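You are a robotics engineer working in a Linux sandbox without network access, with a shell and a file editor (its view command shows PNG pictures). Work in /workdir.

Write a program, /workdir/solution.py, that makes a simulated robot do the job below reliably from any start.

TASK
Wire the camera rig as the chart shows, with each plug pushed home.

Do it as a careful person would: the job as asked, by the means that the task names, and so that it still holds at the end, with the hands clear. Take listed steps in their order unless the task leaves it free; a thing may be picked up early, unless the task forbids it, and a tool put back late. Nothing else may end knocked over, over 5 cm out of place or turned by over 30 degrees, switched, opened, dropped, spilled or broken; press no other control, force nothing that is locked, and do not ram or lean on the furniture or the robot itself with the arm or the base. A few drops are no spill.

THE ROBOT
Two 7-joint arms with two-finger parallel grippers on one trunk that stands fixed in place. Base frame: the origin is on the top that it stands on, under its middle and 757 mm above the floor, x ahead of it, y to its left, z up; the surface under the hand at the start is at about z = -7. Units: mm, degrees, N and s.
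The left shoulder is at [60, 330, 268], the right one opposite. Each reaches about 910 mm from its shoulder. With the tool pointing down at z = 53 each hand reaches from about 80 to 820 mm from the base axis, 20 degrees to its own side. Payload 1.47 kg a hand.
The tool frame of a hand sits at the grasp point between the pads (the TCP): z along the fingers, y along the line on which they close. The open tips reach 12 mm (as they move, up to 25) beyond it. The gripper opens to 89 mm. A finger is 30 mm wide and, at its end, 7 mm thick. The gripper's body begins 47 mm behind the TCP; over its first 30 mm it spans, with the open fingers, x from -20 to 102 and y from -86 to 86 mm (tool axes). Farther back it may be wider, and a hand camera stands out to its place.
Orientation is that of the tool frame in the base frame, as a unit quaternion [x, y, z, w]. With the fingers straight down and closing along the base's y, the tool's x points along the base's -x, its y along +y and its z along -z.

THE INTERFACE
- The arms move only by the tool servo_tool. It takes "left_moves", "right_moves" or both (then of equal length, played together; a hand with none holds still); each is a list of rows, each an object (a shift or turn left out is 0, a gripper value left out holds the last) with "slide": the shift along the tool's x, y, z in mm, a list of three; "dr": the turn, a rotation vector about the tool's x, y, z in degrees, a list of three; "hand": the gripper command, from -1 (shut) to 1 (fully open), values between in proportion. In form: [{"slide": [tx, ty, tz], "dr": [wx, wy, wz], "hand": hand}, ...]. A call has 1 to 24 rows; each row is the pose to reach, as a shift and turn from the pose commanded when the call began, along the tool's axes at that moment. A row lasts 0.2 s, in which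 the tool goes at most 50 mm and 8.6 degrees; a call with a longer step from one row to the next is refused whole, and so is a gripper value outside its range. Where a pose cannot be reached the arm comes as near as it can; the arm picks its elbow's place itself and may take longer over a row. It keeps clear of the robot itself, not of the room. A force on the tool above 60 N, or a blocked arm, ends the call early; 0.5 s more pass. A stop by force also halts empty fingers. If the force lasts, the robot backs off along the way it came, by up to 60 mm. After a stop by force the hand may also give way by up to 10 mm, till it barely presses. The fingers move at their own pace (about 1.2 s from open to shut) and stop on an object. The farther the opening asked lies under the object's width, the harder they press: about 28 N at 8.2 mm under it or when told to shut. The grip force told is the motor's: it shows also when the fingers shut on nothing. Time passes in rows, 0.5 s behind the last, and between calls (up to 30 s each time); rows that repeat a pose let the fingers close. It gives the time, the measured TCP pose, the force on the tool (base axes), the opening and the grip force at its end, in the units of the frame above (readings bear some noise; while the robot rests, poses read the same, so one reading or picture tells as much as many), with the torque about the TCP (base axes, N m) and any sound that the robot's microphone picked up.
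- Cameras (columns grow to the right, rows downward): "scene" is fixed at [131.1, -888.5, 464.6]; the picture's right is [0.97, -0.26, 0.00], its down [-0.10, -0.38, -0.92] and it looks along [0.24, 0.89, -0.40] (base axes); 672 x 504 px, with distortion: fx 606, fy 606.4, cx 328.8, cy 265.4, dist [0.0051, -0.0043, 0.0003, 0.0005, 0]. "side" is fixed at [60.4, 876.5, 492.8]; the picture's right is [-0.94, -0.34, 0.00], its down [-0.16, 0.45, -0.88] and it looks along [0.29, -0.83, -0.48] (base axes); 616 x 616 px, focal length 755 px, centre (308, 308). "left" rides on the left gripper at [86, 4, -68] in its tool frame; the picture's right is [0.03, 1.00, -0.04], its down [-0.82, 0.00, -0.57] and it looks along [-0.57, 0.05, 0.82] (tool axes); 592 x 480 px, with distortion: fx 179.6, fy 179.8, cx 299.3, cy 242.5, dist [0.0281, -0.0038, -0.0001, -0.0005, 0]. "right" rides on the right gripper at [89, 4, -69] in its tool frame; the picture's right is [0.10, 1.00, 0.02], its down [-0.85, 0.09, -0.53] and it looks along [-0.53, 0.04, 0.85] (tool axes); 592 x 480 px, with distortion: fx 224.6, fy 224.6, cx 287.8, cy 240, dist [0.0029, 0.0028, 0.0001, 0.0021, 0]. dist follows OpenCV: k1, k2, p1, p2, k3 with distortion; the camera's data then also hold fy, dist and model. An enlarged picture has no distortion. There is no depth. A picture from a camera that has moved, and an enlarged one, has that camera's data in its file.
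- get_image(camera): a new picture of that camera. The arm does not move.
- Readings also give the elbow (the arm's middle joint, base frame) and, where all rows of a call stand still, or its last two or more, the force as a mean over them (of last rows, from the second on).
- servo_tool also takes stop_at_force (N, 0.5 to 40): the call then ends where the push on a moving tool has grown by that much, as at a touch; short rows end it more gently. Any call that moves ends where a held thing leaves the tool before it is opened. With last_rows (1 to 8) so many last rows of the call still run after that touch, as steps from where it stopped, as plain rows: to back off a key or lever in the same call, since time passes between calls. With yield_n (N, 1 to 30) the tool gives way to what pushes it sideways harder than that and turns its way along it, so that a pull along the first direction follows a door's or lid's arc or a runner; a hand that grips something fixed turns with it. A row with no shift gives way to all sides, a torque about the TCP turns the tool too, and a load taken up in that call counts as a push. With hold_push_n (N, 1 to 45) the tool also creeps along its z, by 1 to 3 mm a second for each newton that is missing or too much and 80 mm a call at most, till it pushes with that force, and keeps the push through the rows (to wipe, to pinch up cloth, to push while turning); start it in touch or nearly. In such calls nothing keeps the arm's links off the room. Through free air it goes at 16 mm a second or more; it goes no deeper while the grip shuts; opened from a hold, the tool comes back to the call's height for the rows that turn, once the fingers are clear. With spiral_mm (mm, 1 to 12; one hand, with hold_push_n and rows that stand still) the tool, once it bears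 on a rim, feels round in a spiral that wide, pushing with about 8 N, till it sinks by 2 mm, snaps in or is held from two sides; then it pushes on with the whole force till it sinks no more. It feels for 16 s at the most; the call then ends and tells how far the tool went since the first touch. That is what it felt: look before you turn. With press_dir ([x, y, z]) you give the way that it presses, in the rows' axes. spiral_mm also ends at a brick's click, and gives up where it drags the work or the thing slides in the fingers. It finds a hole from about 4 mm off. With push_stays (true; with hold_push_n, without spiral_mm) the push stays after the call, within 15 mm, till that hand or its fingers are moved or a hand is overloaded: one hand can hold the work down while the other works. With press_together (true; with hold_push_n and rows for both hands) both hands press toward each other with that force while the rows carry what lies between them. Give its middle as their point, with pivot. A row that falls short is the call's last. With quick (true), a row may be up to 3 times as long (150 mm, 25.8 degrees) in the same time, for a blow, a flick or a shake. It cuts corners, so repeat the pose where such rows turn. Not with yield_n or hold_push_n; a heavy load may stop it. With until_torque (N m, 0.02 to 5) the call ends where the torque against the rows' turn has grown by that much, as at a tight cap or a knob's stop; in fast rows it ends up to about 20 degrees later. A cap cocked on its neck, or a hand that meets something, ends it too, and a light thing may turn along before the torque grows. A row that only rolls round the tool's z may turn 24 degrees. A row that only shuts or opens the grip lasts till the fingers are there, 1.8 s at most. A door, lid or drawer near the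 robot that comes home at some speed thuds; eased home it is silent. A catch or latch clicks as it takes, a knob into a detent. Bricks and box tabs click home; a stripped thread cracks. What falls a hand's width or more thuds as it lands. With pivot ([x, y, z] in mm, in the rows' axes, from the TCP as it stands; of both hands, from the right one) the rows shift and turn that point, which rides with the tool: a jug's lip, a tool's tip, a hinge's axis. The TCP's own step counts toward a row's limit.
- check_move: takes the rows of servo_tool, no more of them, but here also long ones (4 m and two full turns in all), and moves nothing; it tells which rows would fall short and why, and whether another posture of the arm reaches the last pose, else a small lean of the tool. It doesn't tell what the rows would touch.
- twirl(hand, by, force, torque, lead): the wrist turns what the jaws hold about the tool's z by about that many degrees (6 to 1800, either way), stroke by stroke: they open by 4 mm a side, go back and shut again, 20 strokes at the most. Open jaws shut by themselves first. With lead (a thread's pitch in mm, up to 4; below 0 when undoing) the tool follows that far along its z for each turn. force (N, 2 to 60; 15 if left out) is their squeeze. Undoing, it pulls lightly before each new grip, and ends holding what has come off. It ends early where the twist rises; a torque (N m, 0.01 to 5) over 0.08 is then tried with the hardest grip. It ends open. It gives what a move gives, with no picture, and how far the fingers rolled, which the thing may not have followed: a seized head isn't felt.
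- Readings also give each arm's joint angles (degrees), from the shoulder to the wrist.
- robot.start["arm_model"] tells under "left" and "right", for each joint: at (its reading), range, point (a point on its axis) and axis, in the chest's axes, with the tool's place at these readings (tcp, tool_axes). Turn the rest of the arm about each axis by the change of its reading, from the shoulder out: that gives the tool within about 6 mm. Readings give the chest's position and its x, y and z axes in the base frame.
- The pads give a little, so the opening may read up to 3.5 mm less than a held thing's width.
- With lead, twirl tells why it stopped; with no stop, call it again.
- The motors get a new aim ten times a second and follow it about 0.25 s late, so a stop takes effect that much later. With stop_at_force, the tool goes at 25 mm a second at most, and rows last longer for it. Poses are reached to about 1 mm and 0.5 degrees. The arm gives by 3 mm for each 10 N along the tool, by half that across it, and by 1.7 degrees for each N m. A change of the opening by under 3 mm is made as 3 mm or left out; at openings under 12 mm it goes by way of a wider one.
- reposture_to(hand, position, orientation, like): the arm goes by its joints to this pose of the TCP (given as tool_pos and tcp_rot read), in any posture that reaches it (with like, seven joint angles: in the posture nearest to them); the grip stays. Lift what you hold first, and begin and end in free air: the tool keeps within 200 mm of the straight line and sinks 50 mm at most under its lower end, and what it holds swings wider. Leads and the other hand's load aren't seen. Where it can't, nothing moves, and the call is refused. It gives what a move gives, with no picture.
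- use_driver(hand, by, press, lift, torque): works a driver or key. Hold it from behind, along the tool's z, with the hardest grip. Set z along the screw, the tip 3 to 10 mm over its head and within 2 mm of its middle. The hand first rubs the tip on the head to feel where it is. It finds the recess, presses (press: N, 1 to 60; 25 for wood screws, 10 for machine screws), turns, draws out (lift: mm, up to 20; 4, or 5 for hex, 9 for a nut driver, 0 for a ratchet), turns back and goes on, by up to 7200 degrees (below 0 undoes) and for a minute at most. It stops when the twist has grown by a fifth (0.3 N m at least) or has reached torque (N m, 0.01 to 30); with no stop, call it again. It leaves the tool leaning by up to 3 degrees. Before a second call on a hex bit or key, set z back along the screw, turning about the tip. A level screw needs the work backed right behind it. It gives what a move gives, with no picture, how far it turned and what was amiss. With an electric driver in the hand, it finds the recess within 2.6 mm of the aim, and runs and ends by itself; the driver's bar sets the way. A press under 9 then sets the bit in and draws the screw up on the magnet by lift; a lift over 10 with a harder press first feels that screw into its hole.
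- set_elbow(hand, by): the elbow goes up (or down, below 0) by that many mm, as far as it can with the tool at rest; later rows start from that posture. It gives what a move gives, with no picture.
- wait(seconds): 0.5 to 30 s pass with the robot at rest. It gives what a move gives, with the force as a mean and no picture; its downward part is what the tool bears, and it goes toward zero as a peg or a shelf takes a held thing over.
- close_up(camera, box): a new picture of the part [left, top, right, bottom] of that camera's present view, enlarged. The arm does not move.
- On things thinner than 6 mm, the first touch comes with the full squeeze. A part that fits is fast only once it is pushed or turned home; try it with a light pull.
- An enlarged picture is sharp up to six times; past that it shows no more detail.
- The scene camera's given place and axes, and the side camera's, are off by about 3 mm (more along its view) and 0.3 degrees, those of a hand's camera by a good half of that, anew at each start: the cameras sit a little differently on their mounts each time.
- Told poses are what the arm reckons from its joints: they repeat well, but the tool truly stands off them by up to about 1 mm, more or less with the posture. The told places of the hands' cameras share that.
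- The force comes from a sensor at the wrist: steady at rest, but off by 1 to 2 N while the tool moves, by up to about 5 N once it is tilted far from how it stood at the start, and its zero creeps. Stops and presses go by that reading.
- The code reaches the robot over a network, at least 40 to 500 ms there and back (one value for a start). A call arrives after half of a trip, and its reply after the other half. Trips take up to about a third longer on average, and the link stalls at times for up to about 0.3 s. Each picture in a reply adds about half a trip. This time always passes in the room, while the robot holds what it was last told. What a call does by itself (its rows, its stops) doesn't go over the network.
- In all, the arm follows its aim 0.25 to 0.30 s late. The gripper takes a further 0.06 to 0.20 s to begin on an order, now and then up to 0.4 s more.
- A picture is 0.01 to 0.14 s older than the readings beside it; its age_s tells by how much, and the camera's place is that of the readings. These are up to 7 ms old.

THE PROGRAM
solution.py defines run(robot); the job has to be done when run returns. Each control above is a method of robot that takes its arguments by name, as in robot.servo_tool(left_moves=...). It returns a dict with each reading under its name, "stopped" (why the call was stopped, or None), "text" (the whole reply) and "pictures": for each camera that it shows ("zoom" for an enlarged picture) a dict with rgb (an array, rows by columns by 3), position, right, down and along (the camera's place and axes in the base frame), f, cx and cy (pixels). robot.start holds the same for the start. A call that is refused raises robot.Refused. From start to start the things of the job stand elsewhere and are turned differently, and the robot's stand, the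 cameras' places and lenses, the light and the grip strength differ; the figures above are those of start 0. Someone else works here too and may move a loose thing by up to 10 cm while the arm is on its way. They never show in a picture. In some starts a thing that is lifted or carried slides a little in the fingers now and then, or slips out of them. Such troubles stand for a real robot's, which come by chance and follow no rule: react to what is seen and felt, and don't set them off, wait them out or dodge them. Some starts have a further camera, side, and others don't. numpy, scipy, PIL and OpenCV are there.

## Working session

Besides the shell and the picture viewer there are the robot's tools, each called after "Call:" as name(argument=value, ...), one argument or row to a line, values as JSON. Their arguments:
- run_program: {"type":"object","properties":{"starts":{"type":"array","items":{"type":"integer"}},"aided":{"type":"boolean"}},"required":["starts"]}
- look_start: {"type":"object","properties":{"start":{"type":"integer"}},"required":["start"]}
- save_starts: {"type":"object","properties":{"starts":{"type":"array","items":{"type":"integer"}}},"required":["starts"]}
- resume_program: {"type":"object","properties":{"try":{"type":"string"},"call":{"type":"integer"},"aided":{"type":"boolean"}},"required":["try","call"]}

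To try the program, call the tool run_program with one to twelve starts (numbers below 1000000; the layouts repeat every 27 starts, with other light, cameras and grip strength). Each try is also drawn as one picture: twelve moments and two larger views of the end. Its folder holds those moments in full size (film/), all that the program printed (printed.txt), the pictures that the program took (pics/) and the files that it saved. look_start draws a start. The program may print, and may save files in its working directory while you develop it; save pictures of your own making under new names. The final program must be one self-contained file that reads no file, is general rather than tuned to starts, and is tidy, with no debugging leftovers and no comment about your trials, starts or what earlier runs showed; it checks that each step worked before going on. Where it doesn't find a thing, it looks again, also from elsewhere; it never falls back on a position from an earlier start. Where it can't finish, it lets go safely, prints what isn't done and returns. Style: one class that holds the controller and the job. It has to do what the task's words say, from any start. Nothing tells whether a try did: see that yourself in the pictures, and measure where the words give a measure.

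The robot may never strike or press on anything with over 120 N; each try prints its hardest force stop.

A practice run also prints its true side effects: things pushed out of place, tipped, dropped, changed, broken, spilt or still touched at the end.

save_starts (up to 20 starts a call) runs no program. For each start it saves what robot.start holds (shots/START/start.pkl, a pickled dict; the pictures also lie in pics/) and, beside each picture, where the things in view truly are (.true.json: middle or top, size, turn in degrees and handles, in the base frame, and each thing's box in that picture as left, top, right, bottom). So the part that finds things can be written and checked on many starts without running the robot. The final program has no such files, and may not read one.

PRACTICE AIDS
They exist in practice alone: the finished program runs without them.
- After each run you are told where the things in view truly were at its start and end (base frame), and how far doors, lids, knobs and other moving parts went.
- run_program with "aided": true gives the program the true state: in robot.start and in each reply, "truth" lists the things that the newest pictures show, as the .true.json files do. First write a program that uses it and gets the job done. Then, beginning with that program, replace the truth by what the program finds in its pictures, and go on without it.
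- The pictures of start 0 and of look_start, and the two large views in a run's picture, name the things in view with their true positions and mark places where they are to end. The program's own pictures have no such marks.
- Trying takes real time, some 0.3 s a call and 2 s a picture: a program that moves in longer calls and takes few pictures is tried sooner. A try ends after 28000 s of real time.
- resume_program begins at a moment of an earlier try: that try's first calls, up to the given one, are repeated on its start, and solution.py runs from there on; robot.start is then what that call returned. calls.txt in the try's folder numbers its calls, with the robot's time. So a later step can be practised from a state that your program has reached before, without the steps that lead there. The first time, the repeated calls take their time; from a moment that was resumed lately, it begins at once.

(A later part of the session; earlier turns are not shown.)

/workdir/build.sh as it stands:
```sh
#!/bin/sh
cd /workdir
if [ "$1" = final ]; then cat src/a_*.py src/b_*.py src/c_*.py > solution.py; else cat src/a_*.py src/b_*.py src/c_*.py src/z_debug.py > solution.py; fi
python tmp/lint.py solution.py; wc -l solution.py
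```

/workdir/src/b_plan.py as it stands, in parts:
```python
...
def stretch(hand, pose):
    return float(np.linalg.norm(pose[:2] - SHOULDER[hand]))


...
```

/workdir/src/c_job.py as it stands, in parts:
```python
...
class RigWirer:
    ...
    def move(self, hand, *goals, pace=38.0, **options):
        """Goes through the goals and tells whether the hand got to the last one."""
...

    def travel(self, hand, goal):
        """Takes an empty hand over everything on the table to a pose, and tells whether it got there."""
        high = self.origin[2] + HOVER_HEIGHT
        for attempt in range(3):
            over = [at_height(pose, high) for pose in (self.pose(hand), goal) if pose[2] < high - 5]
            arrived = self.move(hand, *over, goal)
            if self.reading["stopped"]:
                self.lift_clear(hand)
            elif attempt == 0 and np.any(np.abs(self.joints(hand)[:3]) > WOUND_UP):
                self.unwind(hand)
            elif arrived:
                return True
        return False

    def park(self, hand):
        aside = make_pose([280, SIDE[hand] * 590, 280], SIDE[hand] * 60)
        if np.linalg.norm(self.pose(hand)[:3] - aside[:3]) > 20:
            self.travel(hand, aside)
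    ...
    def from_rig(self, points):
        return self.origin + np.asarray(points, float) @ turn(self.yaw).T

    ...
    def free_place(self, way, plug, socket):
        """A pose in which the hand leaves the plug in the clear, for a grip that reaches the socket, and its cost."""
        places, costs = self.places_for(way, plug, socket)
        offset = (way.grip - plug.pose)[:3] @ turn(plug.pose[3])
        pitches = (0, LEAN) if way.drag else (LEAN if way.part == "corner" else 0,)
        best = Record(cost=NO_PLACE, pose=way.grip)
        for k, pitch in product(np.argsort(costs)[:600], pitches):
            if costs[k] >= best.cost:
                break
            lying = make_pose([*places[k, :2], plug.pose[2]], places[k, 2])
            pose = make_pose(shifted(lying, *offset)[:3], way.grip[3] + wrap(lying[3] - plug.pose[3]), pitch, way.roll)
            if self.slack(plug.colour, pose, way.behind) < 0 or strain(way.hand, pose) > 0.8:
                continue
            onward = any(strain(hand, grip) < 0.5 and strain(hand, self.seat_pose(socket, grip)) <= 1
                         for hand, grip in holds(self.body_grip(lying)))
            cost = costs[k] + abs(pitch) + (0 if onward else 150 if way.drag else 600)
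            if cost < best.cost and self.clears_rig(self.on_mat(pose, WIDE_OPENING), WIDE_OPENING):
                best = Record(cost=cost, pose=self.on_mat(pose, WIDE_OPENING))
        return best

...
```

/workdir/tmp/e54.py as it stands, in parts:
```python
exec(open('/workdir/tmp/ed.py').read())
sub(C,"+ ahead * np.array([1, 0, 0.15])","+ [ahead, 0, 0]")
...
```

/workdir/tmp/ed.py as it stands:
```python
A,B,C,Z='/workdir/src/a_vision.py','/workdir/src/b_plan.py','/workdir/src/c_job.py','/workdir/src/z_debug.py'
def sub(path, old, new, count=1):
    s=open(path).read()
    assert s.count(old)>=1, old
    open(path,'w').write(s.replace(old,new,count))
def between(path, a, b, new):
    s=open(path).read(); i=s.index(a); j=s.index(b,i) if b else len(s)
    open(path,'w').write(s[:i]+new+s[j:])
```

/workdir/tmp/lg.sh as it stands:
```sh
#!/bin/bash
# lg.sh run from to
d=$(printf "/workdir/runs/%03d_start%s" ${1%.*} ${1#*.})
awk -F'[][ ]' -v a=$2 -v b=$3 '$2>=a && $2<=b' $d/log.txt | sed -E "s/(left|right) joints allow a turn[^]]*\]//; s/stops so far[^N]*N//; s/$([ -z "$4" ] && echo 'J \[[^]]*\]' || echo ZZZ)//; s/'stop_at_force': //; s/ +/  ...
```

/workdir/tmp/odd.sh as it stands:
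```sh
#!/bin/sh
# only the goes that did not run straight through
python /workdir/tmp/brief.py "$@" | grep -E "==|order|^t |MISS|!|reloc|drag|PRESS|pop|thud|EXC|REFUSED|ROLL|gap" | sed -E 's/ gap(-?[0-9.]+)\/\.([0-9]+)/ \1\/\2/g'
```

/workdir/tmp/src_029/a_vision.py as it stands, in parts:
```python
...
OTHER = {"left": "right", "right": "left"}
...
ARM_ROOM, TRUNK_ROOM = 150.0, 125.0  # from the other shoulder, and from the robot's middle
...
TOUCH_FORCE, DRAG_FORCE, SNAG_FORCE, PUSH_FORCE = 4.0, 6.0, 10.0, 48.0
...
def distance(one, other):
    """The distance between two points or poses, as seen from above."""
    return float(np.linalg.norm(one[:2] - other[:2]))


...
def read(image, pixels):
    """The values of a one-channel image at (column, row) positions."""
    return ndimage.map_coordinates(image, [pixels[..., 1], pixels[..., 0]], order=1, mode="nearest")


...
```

```bash
cd /workdir && tmp/lg.sh 29.159 125 149 1 | grep -v free_place | cut -c1-230; echo; grep -n "meet" runs/029_start186/log.txt | head -2 | cut -c1-200; grep -n "plug_in\|fetch" runs/029_start186/log.txt | head -30 | cut -c1-250
```

```text
[125 266] . r 11 {10.0} [306.2 -137.1 43.2] F [0.3 -0.3 0.1] w 18.5 27.6 J [20 -7 19 161 6 26 -131]
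[125 266] < carry True
[126 266] fit look_in_hand [-0.9 -0.4 1.5 -0.2 -3.6 0.1] 0.94 true None
[126 266] < look_in_hand {tip=[ 36.9 -0.4 -20.8] pitch=-3.63}
[127 270] . r 7 {10.0} [355.2 -149.1 45.2] F [0.0 -0.2 0.2] w 18.5 27.7 J [16 -2 15 155 1 27 -134]
[128 273] . r 12 {4.0} [365.1 -151.5 45.4] F [-1.7 0.3 -2.3] w 18.5 27.6 J [16 0 14 153 1 27 -136]
[129 274] . r 1 [367.0 -151.9 45.0] F [-4.6 -0.1 0.3] w 18.5 27.8 J [16 0 14 153 0 27 -135]
[130 276] . r 1 [370.5 -152.7 45.2] F [-4.2 0.3 -0.3] w 18.5 27.2 J [16 1 14 152 -1 28 -135]
[131 277] . r 1 [372.2 -153.4 45.3] F [-6.9 1.5 1.6] w 18.5 28.1 J [15 1 14 152 0 28 -136] heard: snap
[132 278] . r 1 [372.1 -153.2 45.1] F [-3.9 0.2 -0.1] w 18.5 27.6 J [15 1 14 152 -1 27 -135]
[132 278] < push True
[132 278] < insert True
[133 279] . r 1 [372.8 -153.4 45.6] F [0.2 -0.1 0.2] w 28.3 0.0 J [15 1 14 152 -1 27 -135]
[134 287] . r 15 {np.float64(6.0)} [372.0 -154.0 220.9] F [-0.1 -0.3 0.1] w 28.3 0.0 J [17 -22 11 139 5 62 -139]
[134 287] > wire [white]
[135 289] . r 5 [277.4 -140.5 371.7] F [0.2 -0.3 0.0] w 28.3 0.0 J [20 -32 10 121 12 97 -136]
[137 289] < search [{colour=white pose=[388.7 -96.1 -2.2 2.5 0. 0. ] score=1.35} {colour=white pose=[396.8 -4.3 -2.2 -14.3 0. 0. ] score=1.29}]
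[137 289] > plug_in [{colour=white pose=[388.7 -96.1 -2.2 2.5 0. 0. ] score=1.35} {name=CAMERA B colour=white place=[ 372. -252.3 24.4] filled=False}]
[138 295] . r 13 [277.9 -590.4 281.5] F [0.1 -0.1 0.4] w 28.3 0.1 J [-7 -34 -34 133 -19 77 -152]
[139 300] . l 20 [250.7 -122.2 143.6] F [0.0 0.2 -0.8] w 22.0 0.1 J [26 13 44 120 -12 51 -120]
[140 300] landing 4 [0. 0. 0.] 9.0
[142 303] . l 1 [250.3 -123.3 144.3] F [-0.2 0.2 -0.5] w 17.2 0.0 J [26 13 44 119 -12 51 -120]
[143 305] . l 5 [249.3 -123.2 38.5] F [0.0 0.3 -0.8] w 17.2 0.0 J [31 27 37 123 -26 38 -114]
[144 308] . l 9 {4.0} [248.1 -122.1 16.8] F [-0.6 1.2 1.3] w 16.8 0.2 J [33 29 34 123 -28 36 -112]
[145 310] . l 1 [248.4 -121.4 16.1] F [-0.1 0.4 -0.3] w 3.2 27.3 J [33 29 34 123 -28 36 -112]
[145 310] < grip True
[145 310] < fetch {hand=left grip=[ 248.9 -122.5 16.6 -19.5 0. 0. ] part=cord direct=False roll=0.00 back_out=142.30 behind=146.30 drag=True cost=10.00 slide=0.00}
[146 317] . l 17 {6.0} [87.0 -153.2 26.3] F [0.4 0.5 -0.6] w 3.2 28.1 J [48 28 38 124 -30 36 -92]
[147 319] . l 1 [87.2 -153.1 26.3] F [-0.1 0.2 -0.6] w 20.0 0.0 J [48 28 38 124 -30 36 -92]
[148 323] . l 17 {np.float64(6.0)} [86.4 -153.2 104.8] F [-0.2 0.1 -0.6] w 20.0 0.1 J [41 18 47 123 -18 46 -100] left hand out of reach approached as far as the arm can: row 8 (row 8: the arm would meet the oth
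[149 324] . l 22 [86.5 -153.2 105.9] F [0.1 0.4 -0.6] w 20.0 0.1 J [41 18 47 123 -18 46 -100] left hand out of reach approached as far as the arm can: row 1 (row 1: the arm would meet the other arm; shor

180:[156 337]    . l 17 {'stop_at_force': np.float64(6.0)} [84.3, -148.6, 127.4] F [0.4, 0.0, -0.1] w 20.0 0.1 J [40, 14, 49, 123, -14, 48, -104] left hand out of reach, approached as far as the arm c
181:[157 338]    . l 22  [84.2, -148.4, 127.0] F [0.7, 0.1, 0.0] w 20.0 0.1 J [40, 14, 49, 123, -14, 48, -104] left hand out of reach, approached as far as the arm can: row 1 (row 1: the arm would mee
29:[43 77] > plug_in [{colour=black pose=[341.2 186.4 -2. -6.6 0. 0. ] score=1.24}, {name=POWER colour=black place=[498.9 226.2 24.7] filled=False}]
40:[52 92] < fetch {hand=left grip=[332.6 187.1 17.7 -6.9 0. 0. ] part=body direct=True roll=0.00 back_out=0 behind=0 drag=False cost=0.31 slide=0.00 middle=[ 8.7 -0. -19.6]}
59:[67 133] > plug_in [{colour=black pose=[402.4 62.2 -2. -26.6 0. 0. ] score=1.21}, {name=DC IN colour=black place=[452.3 53.6 25.2] filled=False}]
73:[79 153] < fetch {hand=left grip=[392.6 66.4 17.7 -26.3 0. 0. ] part=body direct=True roll=0.00 back_out=0 behind=0 drag=False cost=0.46 slide=0.00 middle=[ 8.9 -0. -19.5]}
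98:[99 204] > plug_in [{colour=green pose=[290.5 -38.3 -2. -17.5 0. 0. ] score=1.29}, {name=LAN colour=green place=[441.7 12.8 24.6] filled=False}]
109:[108 220] < fetch {hand=right grip=[282.1 -35.9 17.7 -18.1 0. 0. ] part=body direct=True roll=0.00 back_out=0 behind=0 drag=False cost=0.39 slide=0.00 middle=[ 8.6 -0. -19.5]}
131:[126 256] > plug_in [{colour=green pose=[ 243.1 -140.8 -2. -56.8 0. 0. ] score=1.34}, {name=NETWORK colour=green place=[ 395.9 -160. 24.8] filled=False}]
142:[135 270] < fetch {hand=right grip=[ 238.6 -133.1 17.7 -57.2 0. 0. ] part=body direct=True roll=0.00 back_out=0 behind=0 drag=False cost=0.33 slide=0.00 middle=[ 8.9 -0. -19.6]}
162:[145 304] > plug_in [{colour=white pose=[387.8 -98.4 -2. 5.7 0. 0. ] score=1.30}, {name=CAMERA B colour=white place=[ 371.8 -251.9 24.4] filled=False}]
176:[153 323] < fetch {hand=left grip=[ 247.1 -121.8 16.7 -21.3 0. 0. ] part=cord direct=False roll=0.00 back_out=142.30 behind=146.30 drag=True cost=9.99 slide=0.00}
206:[186 362] > plug_in [{colour=white pose=[185.1 -40.9 -2. 12. 0. 0. ] score=0.00}, {name=USB 2 colour=white place=[431. -28. 24.5] filled=False}]
280:[230 416] < fetch {hand=left grip=[ 99.1 -78.1 16.7 38. 0. 0. ] part=cord direct=False roll=0.00 back_out=0 behind=96.30 drag=True cost=11.51 slide=0.00}
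```

```bash
cd /workdir && grep -h "meet the other arm" runs/*/log.txt | grep -v check | sed -E 's/^\[[0-9 ]*\] *\. //; s/\{[^}]*\}//' | awk '{print $1,$3,$4,$5}' | tr -d '[],' | awk '{printf "%s %d %d %d\n",$1,int($2/10)*10,int($3/10)*10,int($4/10)*10}' | sort | uniq -c | sort -k2,2 -k3,3n | head -60; echo; grep -l "meet the other arm" runs/*/log.txt | tr '\n' ' '; echo; grep -h "out of reach" runs/0[12]*/log.txt | grep -v "meet the other" | sed -E 's/.*approached as far as the arm can: //; s/row [0-9]+//g' | cut -c1-60 | sort | uniq -c | sort -rn | head
```

```text
    580 l 40 -150 120
    580 l 50 -160 80
      1 l 60 -140 190
     38 l 60 -140 140
     12 l 70 -130 140
     25 l 70 -140 140
      1 l 80 -140 150
      6 l 80 -140 140
     37 l 80 -150 100
     49 l 80 -140 120
     52 l 80 -150 110
      1 l 150 -260 140
      1 l 160 -200 140
      1 l 160 -250 140
      1 l 170 -260 140
      1 l 190 -290 150
      1 l 350 -70 150
      1 r 170 160 140
      1 r 180 220 140

runs/008_start3/log.txt runs/010_start10/log.txt runs/010_start12/log.txt runs/016_start24/log.txt runs/017_start54/log.txt runs/019_start42/log.txt runs/019_start51/log.txt runs/024_start51/log.txt runs/024_start59/log.txt runs/024_start78/log.txt runs/027_start105/log.txt runs/029_start159/log.txt runs/029_start186/log.txt 
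    196  (: joint 1 at its end (1 is at the should
     55  (: the arm would meet the robot's body; 
     29  (: joint 1 at its end (1 is at the shou
     14  (: joint 1, 7 at its end (1 is at the sho
     11  (: joint 4 at its end (1 is at the shoul
      8  (: joint 3, 7 at its end (1 is at the sho
      8 
      6  (: the arm would meet the robot's body; s
      5  (: joint 4 at its end (1 is at the should
      2  (: joint 3, 7 at its end (1 is at the s
```

```bash
cd /workdir && cat > tmp/e.py <<'EOF'
exec(open('tmp/ed.py').read())
sub(C, '''            elif arrived:
                return True
        return False

    def park''', '''            elif arrived:
                return True
            else:
                self.back_away(hand)
        return False

    def park''')
sub(C, '''    def travel(self, hand, goal):''', '''    def back_away(self, hand):
        """Draws a hand that the robot itself hems in toward the middle of the mat."""
        pose, middle = self.pose(hand), self.from_rig([-150, 0, 0])
        step = (middle - pose[:3])[:2] * 80 / max(80, distance(middle, pose))
        self.move(hand, pose + np.r_[step, 0, 0, 0, 0], pace=12.0, stop_at_force=DRAG_FORCE)

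    def travel(self, hand, goal):''')
sub(C, '''            cost = costs[k] + abs(pitch) + (0 if onward else 150 if way.drag else 600)
''', '''            cost = costs[k] + abs(pitch) + (0 if onward else 150 if way.drag else 600)
            cost += max(0, ARM_ROOM + 60 - stretch(OTHER[way.hand], pose))
''')
EOF
python tmp/e.py && ./build.sh && tmp/odd.sh runs/024_start51 runs/024_start78 runs/027_start105 runs/028_start132 2>/dev/null| sed -E 's/( -?[0-9.]+\/[0-9]+){7,}//' | cut -c1-170
```

```text
1670 solution.py
== runs/024_start51
< choose_order [red, black, green, blue, white, yellow]
 !reach
191 blu(388,340,-50) 1.06>USB 1 Lb-cord-out-reloc
253 blu(453,420,23) 1.03>USB 1 L-cord-out-drag
290 whi(388,-97,4) 1.31>CAMERA B L12@0 L-cord-out-drag !reach
305 whi(286,28,51) 1.34>USB 2 c.69 L152@25 L H(-8,0,-4).81 !insert
366 yel(196,-253,-38) 1.33>FORCE c.67 L94@-20 !check c.72 L49@-30 L-corner-reloc
414 yel(199,-283,-81) 1.31>LOAD CEL L-cord-reloc
432 yel(266,-307,-65) 1.30>LOAD CEL c.80 R H(0,1,0).87 snap
t 1164 ])} real 1209 cpu 25
== runs/024_start78
< choose_order [red, black, green, blue, white, yellow]
 !reach
99 bla(438,197,-6) 1.22>POWER c.74(z4,p-16,r16) !grip MISS
134 bla(458,178,-33) 1.18>POWER L-cord-drag
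255 blu(513,435,65) 1.01>CAMERA A L-cord-out-drag
288 whi(390,-98,3) 1.35>CAMERA B L5@0 L-cord-out-drag !reach
378 yel(197,-278,-81) 1.31>LOAD CEL L-cord-reloc
397 yel(274,-302,-60) 1.29>LOAD CEL c.84 R H(-1,1,-1).95 snap
t 924 ])} real 1078 cpu 23
== runs/027_start105
< choose_order [black, green, white, red, blue, yellow]
 !reach
150 whi(388,-98,7) 1.35>CAMERA B L5@0 L-cord-out-drag !reach !reach !reach !reach !reach !reach !reach !reach !reach !reach !reach !reach !reach !reach !reach !reach !rea
191 whi(190,-41,18) 0.00>USB 2 !reach !reach !reach !reach !reach !reach !reach !reach !reach !reach !reach !reach !reach !reach !reach !reach !reach !reach !reach !reach
420 blu(378,327,-56) 1.08>USB 1 Lb-cord-out-reloc !reach
473 blu(482,405,51) 1.01>CAMERA A L133@-0 !grip MISS
485 blu(483,405,53) 1.05>CAMERA A L146@-0 !grip MISS
497 blu(484,406,53) 1.04>CAMERA A L158@0 !grip MISS
509 blu(483,404,54) 1.05>CAMERA A L11@0 L-cord-out-drag
526 blu(412,303,69) 0.89>CAMERA A c.75(z2,p-7,r-6) MISS
538 blu(412,303,68) 0.89>CAMERA A L-cord-out-drag
554 blu(360,256,60) 1.09>CAMERA A c.72(z1,p-5,r-4) MISS
593 yel(197,-276,-82) 1.32>LOAD CEL L-cord-reloc
610 yel(268,-305,-62) 1.31>LOAD CEL c.81 R H(-0,1,-1).00 P(4,-2,1) snap
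660 blu(359,256,60) 1.09>CAMERA A L110@-0 !grip MISS
676 blu(360,256,60) 1.08>CAMERA A L127@0 !grip MISS
688 blu(360,256,60) 1.08>CAMERA A L131@0 !grip MISS
700 blu(360,256,61) 1.08>CAMERA A L63@0 !grip MISS
712 blu(360,256,60) 1.08>CAMERA A L160@0 !grip MISS
724 blu(360,256,60) 1.08>CAMERA A L10@0 L-cord-out-drag
738 blu(248,178,132) 1.35>CAMERA A c.88(z1,p-4,r-4) L8@0 L H(-0,2,0).92 P(2,0,-2) snap
t 1534 ])} real 1950 cpu 34
== runs/028_start132
< choose_order [red, black, green, white, blue, yellow]
 !reach
103 bla(432,195,-4) 1.21>POWER c.73(z5,p-16,r18) L2@0 !grip MISS
138 bla(461,185,-25) 1.23>POWER L-cord-drag
214 whi(390,-98,1) 1.33>CAMERA B L4@0 R-cord-out-drag
316 blu(512,435,64) 1.06>CAMERA A L-cord-out-drag
374 yel(198,-280,-81) 1.32>LOAD CEL L-cord-reloc
393 yel(269,-302,-60) 1.31>LOAD CEL c.85 R H(-0,0,2).85 P(8,-2,0) snap
t 932 ])} real 1166 cpu 22
```

Call:
run_program(
  starts=[159,186,213,240,400,401,403,404,405,406,408,409],
)

```text
start 159: the program ran to its end; ended at 1274 s after 515 calls; force stops 0; side effects: none; picture: runs/030_start159/film.png
truly, at the start (base frame, mm): red lead middle [273.0, 199.0, -6.0]; red plug middle [411.0, 203.0, -2.0], turned -107.0 degrees; red plug middle [385.0, 119.0, -2.0], turned -107.0 degrees; blue lead middle [330.0, 492.0, -6.0]; blue plug middle [449.0, 419.0, -2.0], turned -123.0 degrees; blue plug middle [345.0, 368.0, -2.0], turned -158.0 degrees; black lead middle [245.0, 115.0, -5.0]; black plug middle [317.0, 176.0, -2.0], turned -112.0 degrees; black plug middle [399.0, 60.0, -2.0], turned -95.0 degrees; green lead middle [143.0, -47.0, -6.0]; green plug middle [223.0, -127.0, -2.0], turned -95.0 degrees; green plug middle [291.0, -39.0, -2.0], turned -110.0 degrees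; white lead middle [256.0, -43.0, -3.0]; white plug middle [368.0, -95.0, -2.0], turned -98.0 degrees; white plug middle [380.0, -8.0, -2.0], turned -98.0 degrees; yellow lead middle [88.0, -207.0, -6.0]
truly, at the end (base frame, mm): red lead middle [400.0, 299.0, 8.0]; red plug middle [539.0, 412.0, 25.0], turned -105.0 degrees; red plug middle [467.0, 138.0, 25.0], turned -105.0 degrees; blue lead middle [370.0, 229.0, 7.0]; blue plug middle [505.0, 323.0, 24.0], turned -104.0 degrees; blue plug middle [447.0, 100.0, 24.0], turned -106.0 degrees; black lead middle [347.0, 176.0, 6.0]; black plug middle [480.0, 231.0, 24.0], turned -104.0 degrees; black plug middle [436.0, 58.0, 24.0], turned -106.0 degrees; green lead middle [290.0, -43.0, 7.0]; green plug middle [381.0, -156.0, 25.0], turned -105.0 degrees; green plug middle [427.0, 17.0, 25.0], turned -105.0 degrees; white lead middle [281.0, -120.0, 10.0]; white plug middle [354.0, -246.0, 24.0], turned -107.0 degrees; white plug middle [413.0, -24.0, 25.0], turned -104.0 degrees; yellow lead middle [272.0, -176.0, 9.0]
All twelve plugs are home.

start 186: the program ran to its end; ended at 1206 s after 509 calls; force stops 0; side effects: none; picture: runs/030_start186/film.png
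truly, at the start (base frame, mm): red lead middle [273.0, 199.0, -6.0]; red plug middle [411.0, 203.0, -2.0], turned -107.0 degrees; red plug middle [385.0, 119.0, -2.0], turned -107.0 degrees; blue lead middle [323.0, 488.0, -6.0]; blue plug middle [439.0, 414.0, -2.0], turned -125.0 degrees; blue plug middle [344.0, 368.0, -2.0], turned -152.0 degrees; black lead middle [252.0, 115.0, -5.0]; black plug middle [340.0, 186.0, -2.0], turned -97.0 degrees; black plug middle [397.0, 61.0, -2.0], turned -96.0 degrees; green lead middle [143.0, -46.0, -6.0]; green plug middle [225.0, -128.0, -2.0], turned -99.0 degrees; green plug middle [291.0, -39.0, -2.0], turned -108.0 degrees; white lead middle [256.0, -43.0, -3.0]; white plug middle [368.0, -95.0, -2.0], turned -98.0 degrees; white plug middle [380.0, -8.0, -2.0], turned -98.0 degrees; yellow lead middle [88.0, -207.0, -6.0]
truly, at the end (base frame, mm): red lead middle [401.0, 303.0, 8.0]; red plug middle [540.0, 412.0, 25.0], turned -105.0 degrees; red plug middle [467.0, 137.0, 25.0], turned -105.0 degrees; blue lead middle [372.0, 239.0, 8.0]; blue plug middle [506.0, 323.0, 25.0], turned -104.0 degrees; blue plug middle [447.0, 100.0, 25.0], turned -106.0 degrees; black lead middle [348.0, 176.0, 6.0]; black plug middle [482.0, 231.0, 24.0], turned -105.0 degrees; black plug middle [436.0, 58.0, 24.0], turned -105.0 degrees; green lead middle [290.0, -43.0, 6.0]; green plug middle [381.0, -155.0, 24.0], turned -106.0 degrees; green plug middle [427.0, 17.0, 25.0], turned -104.0 degrees; white lead middle [282.0, -121.0, 10.0]; white plug middle [355.0, -247.0, 25.0], turned -105.0 degrees; white plug middle [414.0, -24.0, 25.0], turned -104.0 degrees; yellow lead middle [273.0, -176.0, 8.0]
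All twelve plugs are home.

start 213: the program ran to its end; ended at 953 s after 484 calls; force stops 0; side effects: none; picture: runs/030_start213/film.png
truly, at the start (base frame, mm): red lead middle [273.0, 199.0, -6.0]; red plug middle [411.0, 203.0, -2.0], turned -107.0 degrees; red plug middle [385.0, 119.0, -2.0], turned -107.0 degrees; blue lead middle [324.0, 489.0, -6.0]; blue plug middle [441.0, 416.0, -2.0], turned -125.0 degrees; blue plug middle [345.0, 368.0, -2.0], turned -154.0 degrees; black lead middle [245.0, 115.0, -5.0]; black plug middle [319.0, 177.0, -2.0], turned -110.0 degrees; black plug middle [398.0, 60.0, -2.0], turned -96.0 degrees; green lead middle [143.0, -47.0, -6.0]; green plug middle [224.0, -127.0, -2.0], turned -97.0 degrees; green plug middle [291.0, -39.0, -2.0], turned -109.0 degrees; white lead middle [256.0, -43.0, -3.0]; white plug middle [368.0, -95.0, -2.0], turned -98.0 degrees; white plug middle [380.0, -8.0, -2.0], turned -98.0 degrees; yellow lead middle [88.0, -207.0, -6.0]
truly, at the end (base frame, mm): red lead middle [411.0, 303.0, 7.0]; red plug middle [540.0, 412.0, 25.0], turned -105.0 degrees; red plug middle [467.0, 137.0, 25.0], turned -105.0 degrees; blue lead middle [375.0, 247.0, 7.0]; blue plug middle [506.0, 323.0, 25.0], turned -104.0 degrees; blue plug middle [447.0, 99.0, 25.0], turned -105.0 degrees; black lead middle [348.0, 174.0, 6.0]; black plug middle [482.0, 231.0, 24.0], turned -105.0 degrees; black plug middle [436.0, 58.0, 25.0], turned -105.0 degrees; green lead middle [290.0, -40.0, 7.0]; green plug middle [380.0, -155.0, 24.0], turned -107.0 degrees; green plug middle [426.0, 16.0, 25.0], turned -103.0 degrees; white lead middle [279.0, -115.0, 9.0]; white plug middle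 [355.0, -247.0, 24.0], turned -105.0 degrees; white plug middle [414.0, -24.0, 25.0], turned -104.0 degrees; yellow lead middle [272.0, -175.0, 12.0]
All twelve plugs are home.

start 240: the program ran to its end; ended at 1254 s after 558 calls; force stops 0; side effects: none; picture: runs/030_start240/film.png
truly, at the start (base frame, mm): red lead middle [273.0, 199.0, -6.0]; red plug middle [411.0, 203.0, -2.0], turned -107.0 degrees; red plug middle [385.0, 119.0, -2.0], turned -107.0 degrees; blue lead middle [324.0, 490.0, -6.0]; blue plug middle [442.0, 418.0, -2.0], turned -124.0 degrees; blue plug middle [345.0, 368.0, -2.0], turned -154.0 degrees; black lead middle [245.0, 115.0, -5.0]; black plug middle [318.0, 177.0, -2.0], turned -110.0 degrees; black plug middle [399.0, 60.0, -2.0], turned -96.0 degrees; green lead middle [143.0, -46.0, -6.0]; green plug middle [223.0, -127.0, -2.0], turned -97.0 degrees; green plug middle [291.0, -39.0, -2.0], turned -110.0 degrees; white lead middle [256.0, -43.0, -3.0]; white plug middle [368.0, -95.0, -2.0], turned -98.0 degrees; white plug middle [380.0, -8.0, -2.0], turned -98.0 degrees; yellow lead middle [88.0, -207.0, -6.0]
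truly, at the end (base frame, mm): red lead middle [400.0, 300.0, 8.0]; red plug middle [540.0, 412.0, 25.0], turned -105.0 degrees; red plug middle [467.0, 138.0, 25.0], turned -105.0 degrees; blue lead middle [371.0, 231.0, 7.0]; blue plug middle [506.0, 323.0, 24.0], turned -105.0 degrees; blue plug middle [447.0, 99.0, 24.0], turned -105.0 degrees; black lead middle [348.0, 179.0, 6.0]; black plug middle [481.0, 231.0, 24.0], turned -105.0 degrees; black plug middle [435.0, 59.0, 24.0], turned -106.0 degrees; green lead middle [290.0, -44.0, 6.0]; green plug middle [381.0, -156.0, 25.0], turned -105.0 degrees; green plug middle [427.0, 17.0, 25.0], turned -105.0 degrees; white lead middle [283.0, -123.0, 10.0]; white plug middle [355.0, -247.0, 24.0], turned -105.0 degrees; white plug middle [414.0, -24.0, 25.0], turned -105.0 degrees; yellow lead middle [274.0, -175.0, 8.0]
All twelve plugs are home.

start 400: the program ran to its end; ended at 1191 s after 509 calls; force stops 0; side effects: none; picture: runs/030_start400/film.png
truly, at the start (base frame, mm): red lead middle [256.0, 334.0, 2.0]; red plug middle [398.0, 267.0, 6.0], turned -151.0 degrees; red plug middle [288.0, 217.0, 6.0], turned -137.0 degrees; blue lead middle [227.0, 439.0, 2.0]; blue plug middle [348.0, 480.0, 5.0], turned -89.0 degrees; blue plug middle [348.0, 387.0, 5.0], turned -97.0 degrees; black lead middle [263.0, 86.0, 2.0]; black plug middle [381.0, 182.0, 6.0], turned -69.0 degrees; black plug middle [368.0, 66.0, 6.0], turned -55.0 degrees; green lead middle [346.0, -77.0, 2.0]; green plug middle [378.0, -172.0, 5.0], turned -143.0 degrees; green plug middle [447.0, -168.0, 5.0], turned -101.0 degrees; white lead middle [285.0, 6.0, 4.0]; white plug middle [412.0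, -10.0, 6.0], turned -59.0 degrees; white plug middle [378.0, 114.0, 5.0], turned -62.0 degrees; yellow lead middle [318.0, -379.0, 2.0]
truly, at the end (base frame, mm): red lead middle [320.0, 269.0, 17.0]; red plug middle [400.0, 434.0, 32.0], turned -80.0 degrees; red plug middle [448.0, 154.0, 32.0], turned -81.0 degrees; blue lead middle [325.0, 198.0, 13.0]; blue plug middle [407.0, 338.0, 32.0], turned -80.0 degrees; blue plug middle [446.0, 111.0, 32.0], turned -81.0 degrees; black lead middle [325.0, 137.0, 13.0]; black plug middle [424.0, 245.0, 32.0], turned -80.0 degrees; black plug middle [454.0, 69.0, 32.0], turned -81.0 degrees; green lead middle [365.0, -64.0, 12.0]; green plug middle [493.0, -149.0, 32.0], turned -81.0 degrees; green plug middle [463.0, 27.0, 32.0], turned -80.0 degrees; white lead middle [379.0, -142.0, 14.0]; white plug middle [506.0, -242.0, 32.0], turned -84.0 degrees; white plug middle [468.0, -15.0, 32.0], turned -79.0 degrees; yellow lead middle [406.0, -218.0, 17.0]
All twelve plugs are home.

start 401: the program ran to its end; ended at 984 s after 502 calls; force stops 0; side effects: none; picture: runs/030_start401/film.png
truly, at the start (base frame, mm): red lead middle [256.0, 180.0, -5.0]; red plug middle [354.0, 251.0, -2.0], turned -70.0 degrees; red plug middle [403.0, 198.0, -2.0], turned -82.0 degrees; blue lead middle [232.0, 401.0, -5.0]; blue plug middle [339.0, 486.0, -2.0], turned -65.0 degrees; blue plug middle [361.0, 350.0, -2.0], turned -98.0 degrees; black lead middle [238.0, 58.0, -4.0]; black plug middle [338.0, 140.0, -2.0], turned -70.0 degrees; black plug middle [368.0, 57.0, -1.0], turned -72.0 degrees; green lead middle [236.0, -155.0, -5.0]; green plug middle [351.0, -191.0, -2.0], turned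 -55.0 degrees; green plug middle [355.0, -124.0, -2.0], turned -106.0 degrees; white lead middle [288.0, -15.0, -3.0]; white plug middle [407.0, -88.0, -2.0], turned -110.0 degrees; white plug middle [392.0, -28.0, -2.0], turned -124.0 degrees; yellow lead middle [265.0, -327.0, -5.0]
truly, at the end (base frame, mm): red lead middle [345.0, 277.0, 8.0]; red plug middle [453.0, 423.0, 25.0], turned -90.0 degrees; red plug middle [452.0, 141.0, 25.0], turned -90.0 degrees; blue lead middle [340.0, 234.0, 11.0]; blue plug middle [442.0, 328.0, 25.0], turned -90.0 degrees; blue plug middle [442.0, 98.0, 25.0], turned -91.0 degrees; black lead middle [343.0, 109.0, 6.0]; black plug middle [442.0, 233.0, 25.0], turned -89.0 degrees; black plug middle [442.0, 55.0, 26.0], turned -89.0 degrees; green lead middle [371.0, -31.0, 21.0]; green plug middle [443.0, -166.0, 25.0], turned -92.0 degrees; green plug middle [443.0, 13.0, 26.0], turned -92.0 degrees; white lead middle [363.0, -104.0, 11.0]; white plug middle [442.0, -261.0, 25.0], turned -92.0 degrees; white plug middle [442.0, -31.0, 25.0], turned -90.0 degrees; yellow lead middle [344.0, -213.0, 9.0]
All twelve plugs are home.

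start 403: the program ran to its end; ended at 943 s after 505 calls; force stops 0; side effects: none; picture: runs/030_start403/film.png
truly, at the start (base frame, mm): red lead middle [291.0, 204.0, 3.0]; red plug middle [377.0, 281.0, 6.0], turned -85.0 degrees; red plug middle [446.0, 217.0, 6.0], turned -66.0 degrees; blue lead middle [255.0, 435.0, 3.0]; blue plug middle [383.0, 385.0, 6.0], turned -122.0 degrees; blue plug middle [321.0, 347.0, 6.0], turned -140.0 degrees; black lead middle [277.0, 72.0, 3.0]; black plug middle [399.0, 112.0, 6.0], turned -94.0 degrees; black plug middle [398.0, 24.0, 6.0], turned -93.0 degrees; green lead middle [255.0, -140.0, 3.0]; green plug middle [370.0, -216.0, 6.0], turned -98.0 degrees; green plug middle [368.0, -144.0, 6.0], turned -127.0 degrees; white lead middle [265.0, 11.0, 3.0]; white plug middle [392.0, -14.0, 6.0], turned -82.0 degrees; white plug middle [379.0, 73.0, 6.0], turned -83.0 degrees; yellow lead middle [223.0, -261.0, 3.0]
truly, at the end (base frame, mm): red lead middle [371.0, 247.0, 16.0]; red plug middle [492.0, 379.0, 33.0], turned -95.0 degrees; red plug middle [464.0, 97.0, 33.0], turned -95.0 degrees; blue lead middle [354.0, 178.0, 17.0]; blue plug middle [473.0, 285.0, 33.0], turned -95.0 degrees; blue plug middle [451.0, 56.0, 33.0], turned -96.0 degrees; black lead middle [341.0, 114.0, 14.0]; black plug middle [463.0, 191.0, 33.0], turned -95.0 degrees; black plug middle [447.0, 13.0, 33.0], turned -96.0 degrees; green lead middle [328.0, -109.0, 12.0]; green plug middle [428.0, -207.0, 33.0], turned -96.0 degrees; green plug middle [444.0, -31.0, 33.0], turned -93.0 degrees; white lead middle [320.0, -177.0, 16.0]; white plug middle [417.0, -302.0, 33.0], turned -95.0 degrees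; white plug middle [439.0, -72.0, 33.0], turned -95.0 degrees; yellow lead middle [324.0, -247.0, 16.0]
All twelve plugs are home.

start 404: the program ran to its end; ended at 930 s after 485 calls; force stops 0; side effects: none; picture: runs/030_start404/film.png
truly, at the start (base frame, mm): red lead middle [250.0, 195.0, -6.0]; red plug middle [383.0, 239.0, -2.0], turned -90.0 degrees; red plug middle [382.0, 150.0, -2.0], turned -90.0 degrees; blue lead middle [185.0, 432.0, -6.0]; blue plug middle [270.0, 417.0, -2.0], turned -159.0 degrees; blue plug middle [259.0, 288.0, -2.0], turned -151.0 degrees; black lead middle [223.0, 155.0, -5.0]; black plug middle [340.0, 180.0, -2.0], turned -113.0 degrees; black plug middle [344.0, 111.0, -2.0], turned -78.0 degrees; green lead middle [270.0, -129.0, -6.0]; green plug middle [368.0, -147.0, -2.0], turned -63.0 degrees; green plug middle [409.0, -65.0, -2.0], turned -77.0 degrees; white lead middle [293.0, 45.0, -6.0]; white plug middle [391.0, -29.0, -2.0], turned -102.0 degrees; white plug middle [434.0, 90.0, -2.0], turned -83.0 degrees; yellow lead middle [243.0, -281.0, -6.0]
truly, at the end (base frame, mm): red lead middle [364.0, 328.0, 9.0]; red plug middle [460.0, 486.0, 25.0], turned -86.0 degrees; red plug middle [479.0, 206.0, 25.0], turned -86.0 degrees; blue lead middle [360.0, 291.0, 10.0]; blue plug middle [456.0, 391.0, 25.0], turned -86.0 degrees; blue plug middle [471.0, 162.0, 26.0], turned -86.0 degrees; black lead middle [355.0, 194.0, 6.0]; black plug middle [463.0, 296.0, 24.0], turned -86.0 degrees; black plug middle [475.0, 118.0, 25.0], turned -86.0 degrees; green lead middle [369.0, -24.0, 4.0]; green plug middle [491.0, -103.0, 25.0], turned -86.0 degrees; green plug middle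 [479.0, 74.0, 25.0], turned -85.0 degrees; white lead middle [379.0, -90.0, 7.0]; white plug middle [496.0, -198.0, 25.0], turned -86.0 degrees; white plug middle [480.0, 30.0, 25.0], turned -86.0 degrees; yellow lead middle [394.0, -162.0, 9.0]
All twelve plugs are home.

start 405: the program ran to its end; ended at 1178 s after 547 calls; force stops 0; side effects: none; picture: runs/030_start405/film.png
truly, at the start (base frame, mm): red lead middle [125.0, 148.0, -4.0]; red plug middle [199.0, 219.0, -1.0], turned -83.0 degrees; red plug middle [258.0, 219.0, -1.0], turned -51.0 degrees; blue lead middle [234.0, 322.0, -4.0]; blue plug middle [257.0, 426.0, -1.0], turned -43.0 degrees; blue plug middle [336.0, 420.0, -1.0], turned -27.0 degrees; black lead middle [190.0, -8.0, -4.0]; black plug middle [287.0, 83.0, -1.0], turned -41.0 degrees; black plug middle [286.0, 33.0, -1.0], turned -39.0 degrees; green lead middle [190.0, -144.0, -3.0]; green plug middle [275.0, -210.0, -1.0], turned -85.0 degrees; green plug middle [341.0, -85.0, -1.0], turned -78.0 degrees; white lead middle [240.0, -98.0, -4.0]; white plug middle [368.0, -113.0, -1.0], turned -77.0 degrees; white plug middle [348.0, -28.0, -1.0], turned -77.0 degrees; yellow lead middle [265.0, -340.0, -4.0]
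truly, at the end (base frame, mm): red lead middle [305.0, 276.0, 11.0]; red plug middle [394.0, 429.0, 26.0], turned -85.0 degrees; red plug middle [417.0, 145.0, 26.0], turned 95.0 degrees; blue lead middle [293.0, 214.0, 9.0]; blue plug middle [392.0, 334.0, 25.0], turned -85.0 degrees; blue plug middle [410.0, 103.0, 26.0], turned -86.0 degrees; black lead middle [292.0, 147.0, 6.0]; black plug middle [399.0, 239.0, 25.0], turned -84.0 degrees; black plug middle [413.0, 61.0, 25.0], turned -86.0 degrees; green lead middle [309.0, -81.0, 8.0]; green plug middle [432.0, -160.0, 26.0], turned -86.0 degrees; green plug middle [418.0, 19.0, 26.0], turned -85.0 degrees; white lead middle [321.0, -145.0, 9.0]; white plug middle [438.0, -254.0, 26.0], turned -86.0 degrees; white plug middle [420.0, -23.0, 26.0], turned -85.0 degrees; yellow lead middle [338.0, -213.0, 10.0]
All twelve plugs are home.

start 406: the program ran to its end; ended at 1005 s after 451 calls; force stops 0; side effects: none; picture: runs/030_start406/film.png
truly, at the start (base frame, mm): red lead middle [283.0, 177.0, 2.0]; red plug middle [421.0, 158.0, 6.0], turned -116.0 degrees; red plug middle [382.0, 79.0, 6.0], turned -115.0 degrees; blue lead middle [299.0, 252.0, 4.0]; blue plug middle [332.0, 400.0, 6.0], turned -22.0 degrees; blue plug middle [409.0, 293.0, 6.0], turned -32.0 degrees; black lead middle [285.0, 96.0, 3.0]; black plug middle [406.0, 121.0, 6.0], turned -102.0 degrees; black plug middle [404.0, 28.0, 6.0], turned -102.0 degrees; green lead middle [226.0, -208.0, 3.0]; green plug middle [338.0, -259.0, 6.0], turned -88.0 degrees; green plug middle [357.0, -145.0, 6.0], turned -76.0 degrees; white lead middle [266.0, -9.0, 2.0]; white plug middle [350.0, -102.0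, 6.0], turned -110.0 degrees; white plug middle [385.0, -44.0, 6.0], turned -133.0 degrees; yellow lead middle [233.0, -228.0, 2.0]
truly, at the end (base frame, mm): red lead middle [411.0, 228.0, 18.0]; red plug middle [528.0, 377.0, 33.0], turned -98.0 degrees; red plug middle [486.0, 98.0, 33.0], turned -98.0 degrees; blue lead middle [379.0, 188.0, 16.0]; blue plug middle [504.0, 284.0, 33.0], turned -98.0 degrees; blue plug middle [470.0, 57.0, 33.0], turned -100.0 degrees; black lead middle [364.0, 122.0, 14.0]; black plug middle [491.0, 190.0, 33.0], turned -98.0 degrees; black plug middle [465.0, 14.0, 33.0], turned -99.0 degrees; green lead middle [332.0, -105.0, 14.0]; green plug middle [436.0, -205.0, 33.0], turned -98.0 degrees; green plug middle [461.0, -29.0, 33.0], turned -97.0 degrees; white lead middle [328.0, -168.0, 17.0]; white plug middle [419.0, -299.0, 33.0], turned -100.0 degrees; white plug middle [452.0, -71.0, 34.0], turned -97.0 degrees; yellow lead middle [330.0, -236.0, 15.0]
All twelve plugs are home.

start 408: the program ran to its end; ended at 984 s after 445 calls; force stops 0; side effects: none; picture: runs/030_start408/film.png
truly, at the start (base frame, mm): red lead middle [324.0, 212.0, 4.0]; red plug middle [466.0, 213.0, 6.0], turned -117.0 degrees; red plug middle [413.0, 94.0, 6.0], turned -116.0 degrees; blue lead middle [314.0, 294.0, 2.0]; blue plug middle [385.0, 409.0, 5.0], turned -46.0 degrees; blue plug middle [427.0, 334.0, 5.0], turned -48.0 degrees; black lead middle [278.0, 38.0, 3.0]; black plug middle [396.0, -11.0, 6.0], turned -138.0 degrees; black plug middle [353.0, -56.0, 6.0], turned -116.0 degrees; green lead middle [171.0, -118.0, 3.0]; green plug middle [272.0, -221.0, 5.0], turned -133.0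 degrees; green plug middle [262.0, -137.0, 5.0], turned -165.0 degrees; white lead middle [198.0, -1.0, 2.0]; white plug middle [312.0, -70.0, 5.0], turned -104.0 degrees; white plug middle [320.0, 25.0, 5.0], turned -95.0 degrees; yellow lead middle [143.0, -202.0, 4.0]
truly, at the end (base frame, mm): red lead middle [402.0, 254.0, 18.0]; red plug middle [539.0, 380.0, 32.0], turned -104.0 degrees; red plug middle [468.0, 103.0, 32.0], turned -104.0 degrees; blue lead middle [380.0, 217.0, 17.0]; blue plug middle [506.0, 290.0, 33.0], turned -104.0 degrees; blue plug middle [449.0, 66.0, 32.0], turned -106.0 degrees; black lead middle [351.0, 116.0, 15.0]; black plug middle [483.0, 198.0, 31.0], turned -103.0 degrees; black plug middle [438.0, 25.0, 32.0], turned -104.0 degrees; green lead middle [298.0, -109.0, 14.0]; green plug middle [386.0, -190.0, 32.0], turned -105.0 degrees; green plug middle [430.0, -17.0, 32.0], turned -103.0 degrees; white lead middle [287.0, -151.0, 15.0]; white plug middle [360.0, -282.0, 32.0], turned -104.0 degrees; white plug middle [418.0, -56.0, 31.0], turned -105.0 degrees; yellow lead middle [283.0, -203.0, 17.0]
All twelve plugs are home.

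start 409: the program ran to its end; ended at 2134 s after 906 calls; force stops 1, the hardest at 63 N; side effects: none; picture: runs/030_start409/film.png
truly, at the start (base frame, mm): red lead middle [254.0, 132.0, -1.0]; red plug middle [407.0, 114.0, 3.0], turned -117.0 degrees; red plug middle [347.0, 60.0, 3.0], turned -103.0 degrees; blue lead middle [376.0, 370.0, -1.0]; blue plug middle [476.0, 318.0, 3.0], turned -177.0 degrees; blue plug middle [361.0, 209.0, 3.0], turned -175.0 degrees; black lead middle [245.0, -15.0, -1.0]; black plug middle [375.0, -42.0, 3.0], turned -118.0 degrees; black plug middle [319.0, -122.0, 3.0], turned -123.0 degrees; green lead middle [149.0, -113.0, 3.0]; green plug middle [271.0, -202.0, 3.0], turned -123.0 degrees; green plug middle [253.0, -101.0, 5.0], turned -107.0 degrees; white lead middle [210.0, -102.0, 1.0]; white plug middle [323.0, -163.0, 3.0], turned -95.0 degrees; white plug middle [339.0, -73.0, 3.0], turned -98.0 degrees; yellow lead middle [164.0, -209.0, 0.0]
truly, at the end (base frame, mm): red lead middle [395.0, 184.0, 14.0]; red plug middle [536.0, 300.0, 30.0], turned -104.0 degrees; red plug middle [465.0, 27.0, 30.0], turned -105.0 degrees; blue lead middle [366.0, 120.0, 11.0]; blue plug middle [501.0, 210.0, 30.0], turned -102.0 degrees; blue plug middle [445.0, -12.0, 30.0], turned -105.0 degrees; black lead middle [345.0, 61.0, 13.0]; black plug middle [479.0, 118.0, 30.0], turned -104.0 degrees; black plug middle [435.0, -55.0, 30.0], turned -104.0 degrees; green lead middle [318.0, -224.0, 46.0]; green plug middle [381.0, -269.0, 30.0], turned -106.0 degrees; green plug middle [425.0, -98.0, 31.0], turned -102.0 degrees; white lead middle [283.0, -251.0, 34.0]; white plug middle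 [356.0, -361.0, 30.0], turned -104.0 degrees; white plug middle [412.0, -140.0, 30.0], turned -100.0 degrees; yellow lead middle [312.0, -300.0, 14.0]
All twelve plugs are home.
```

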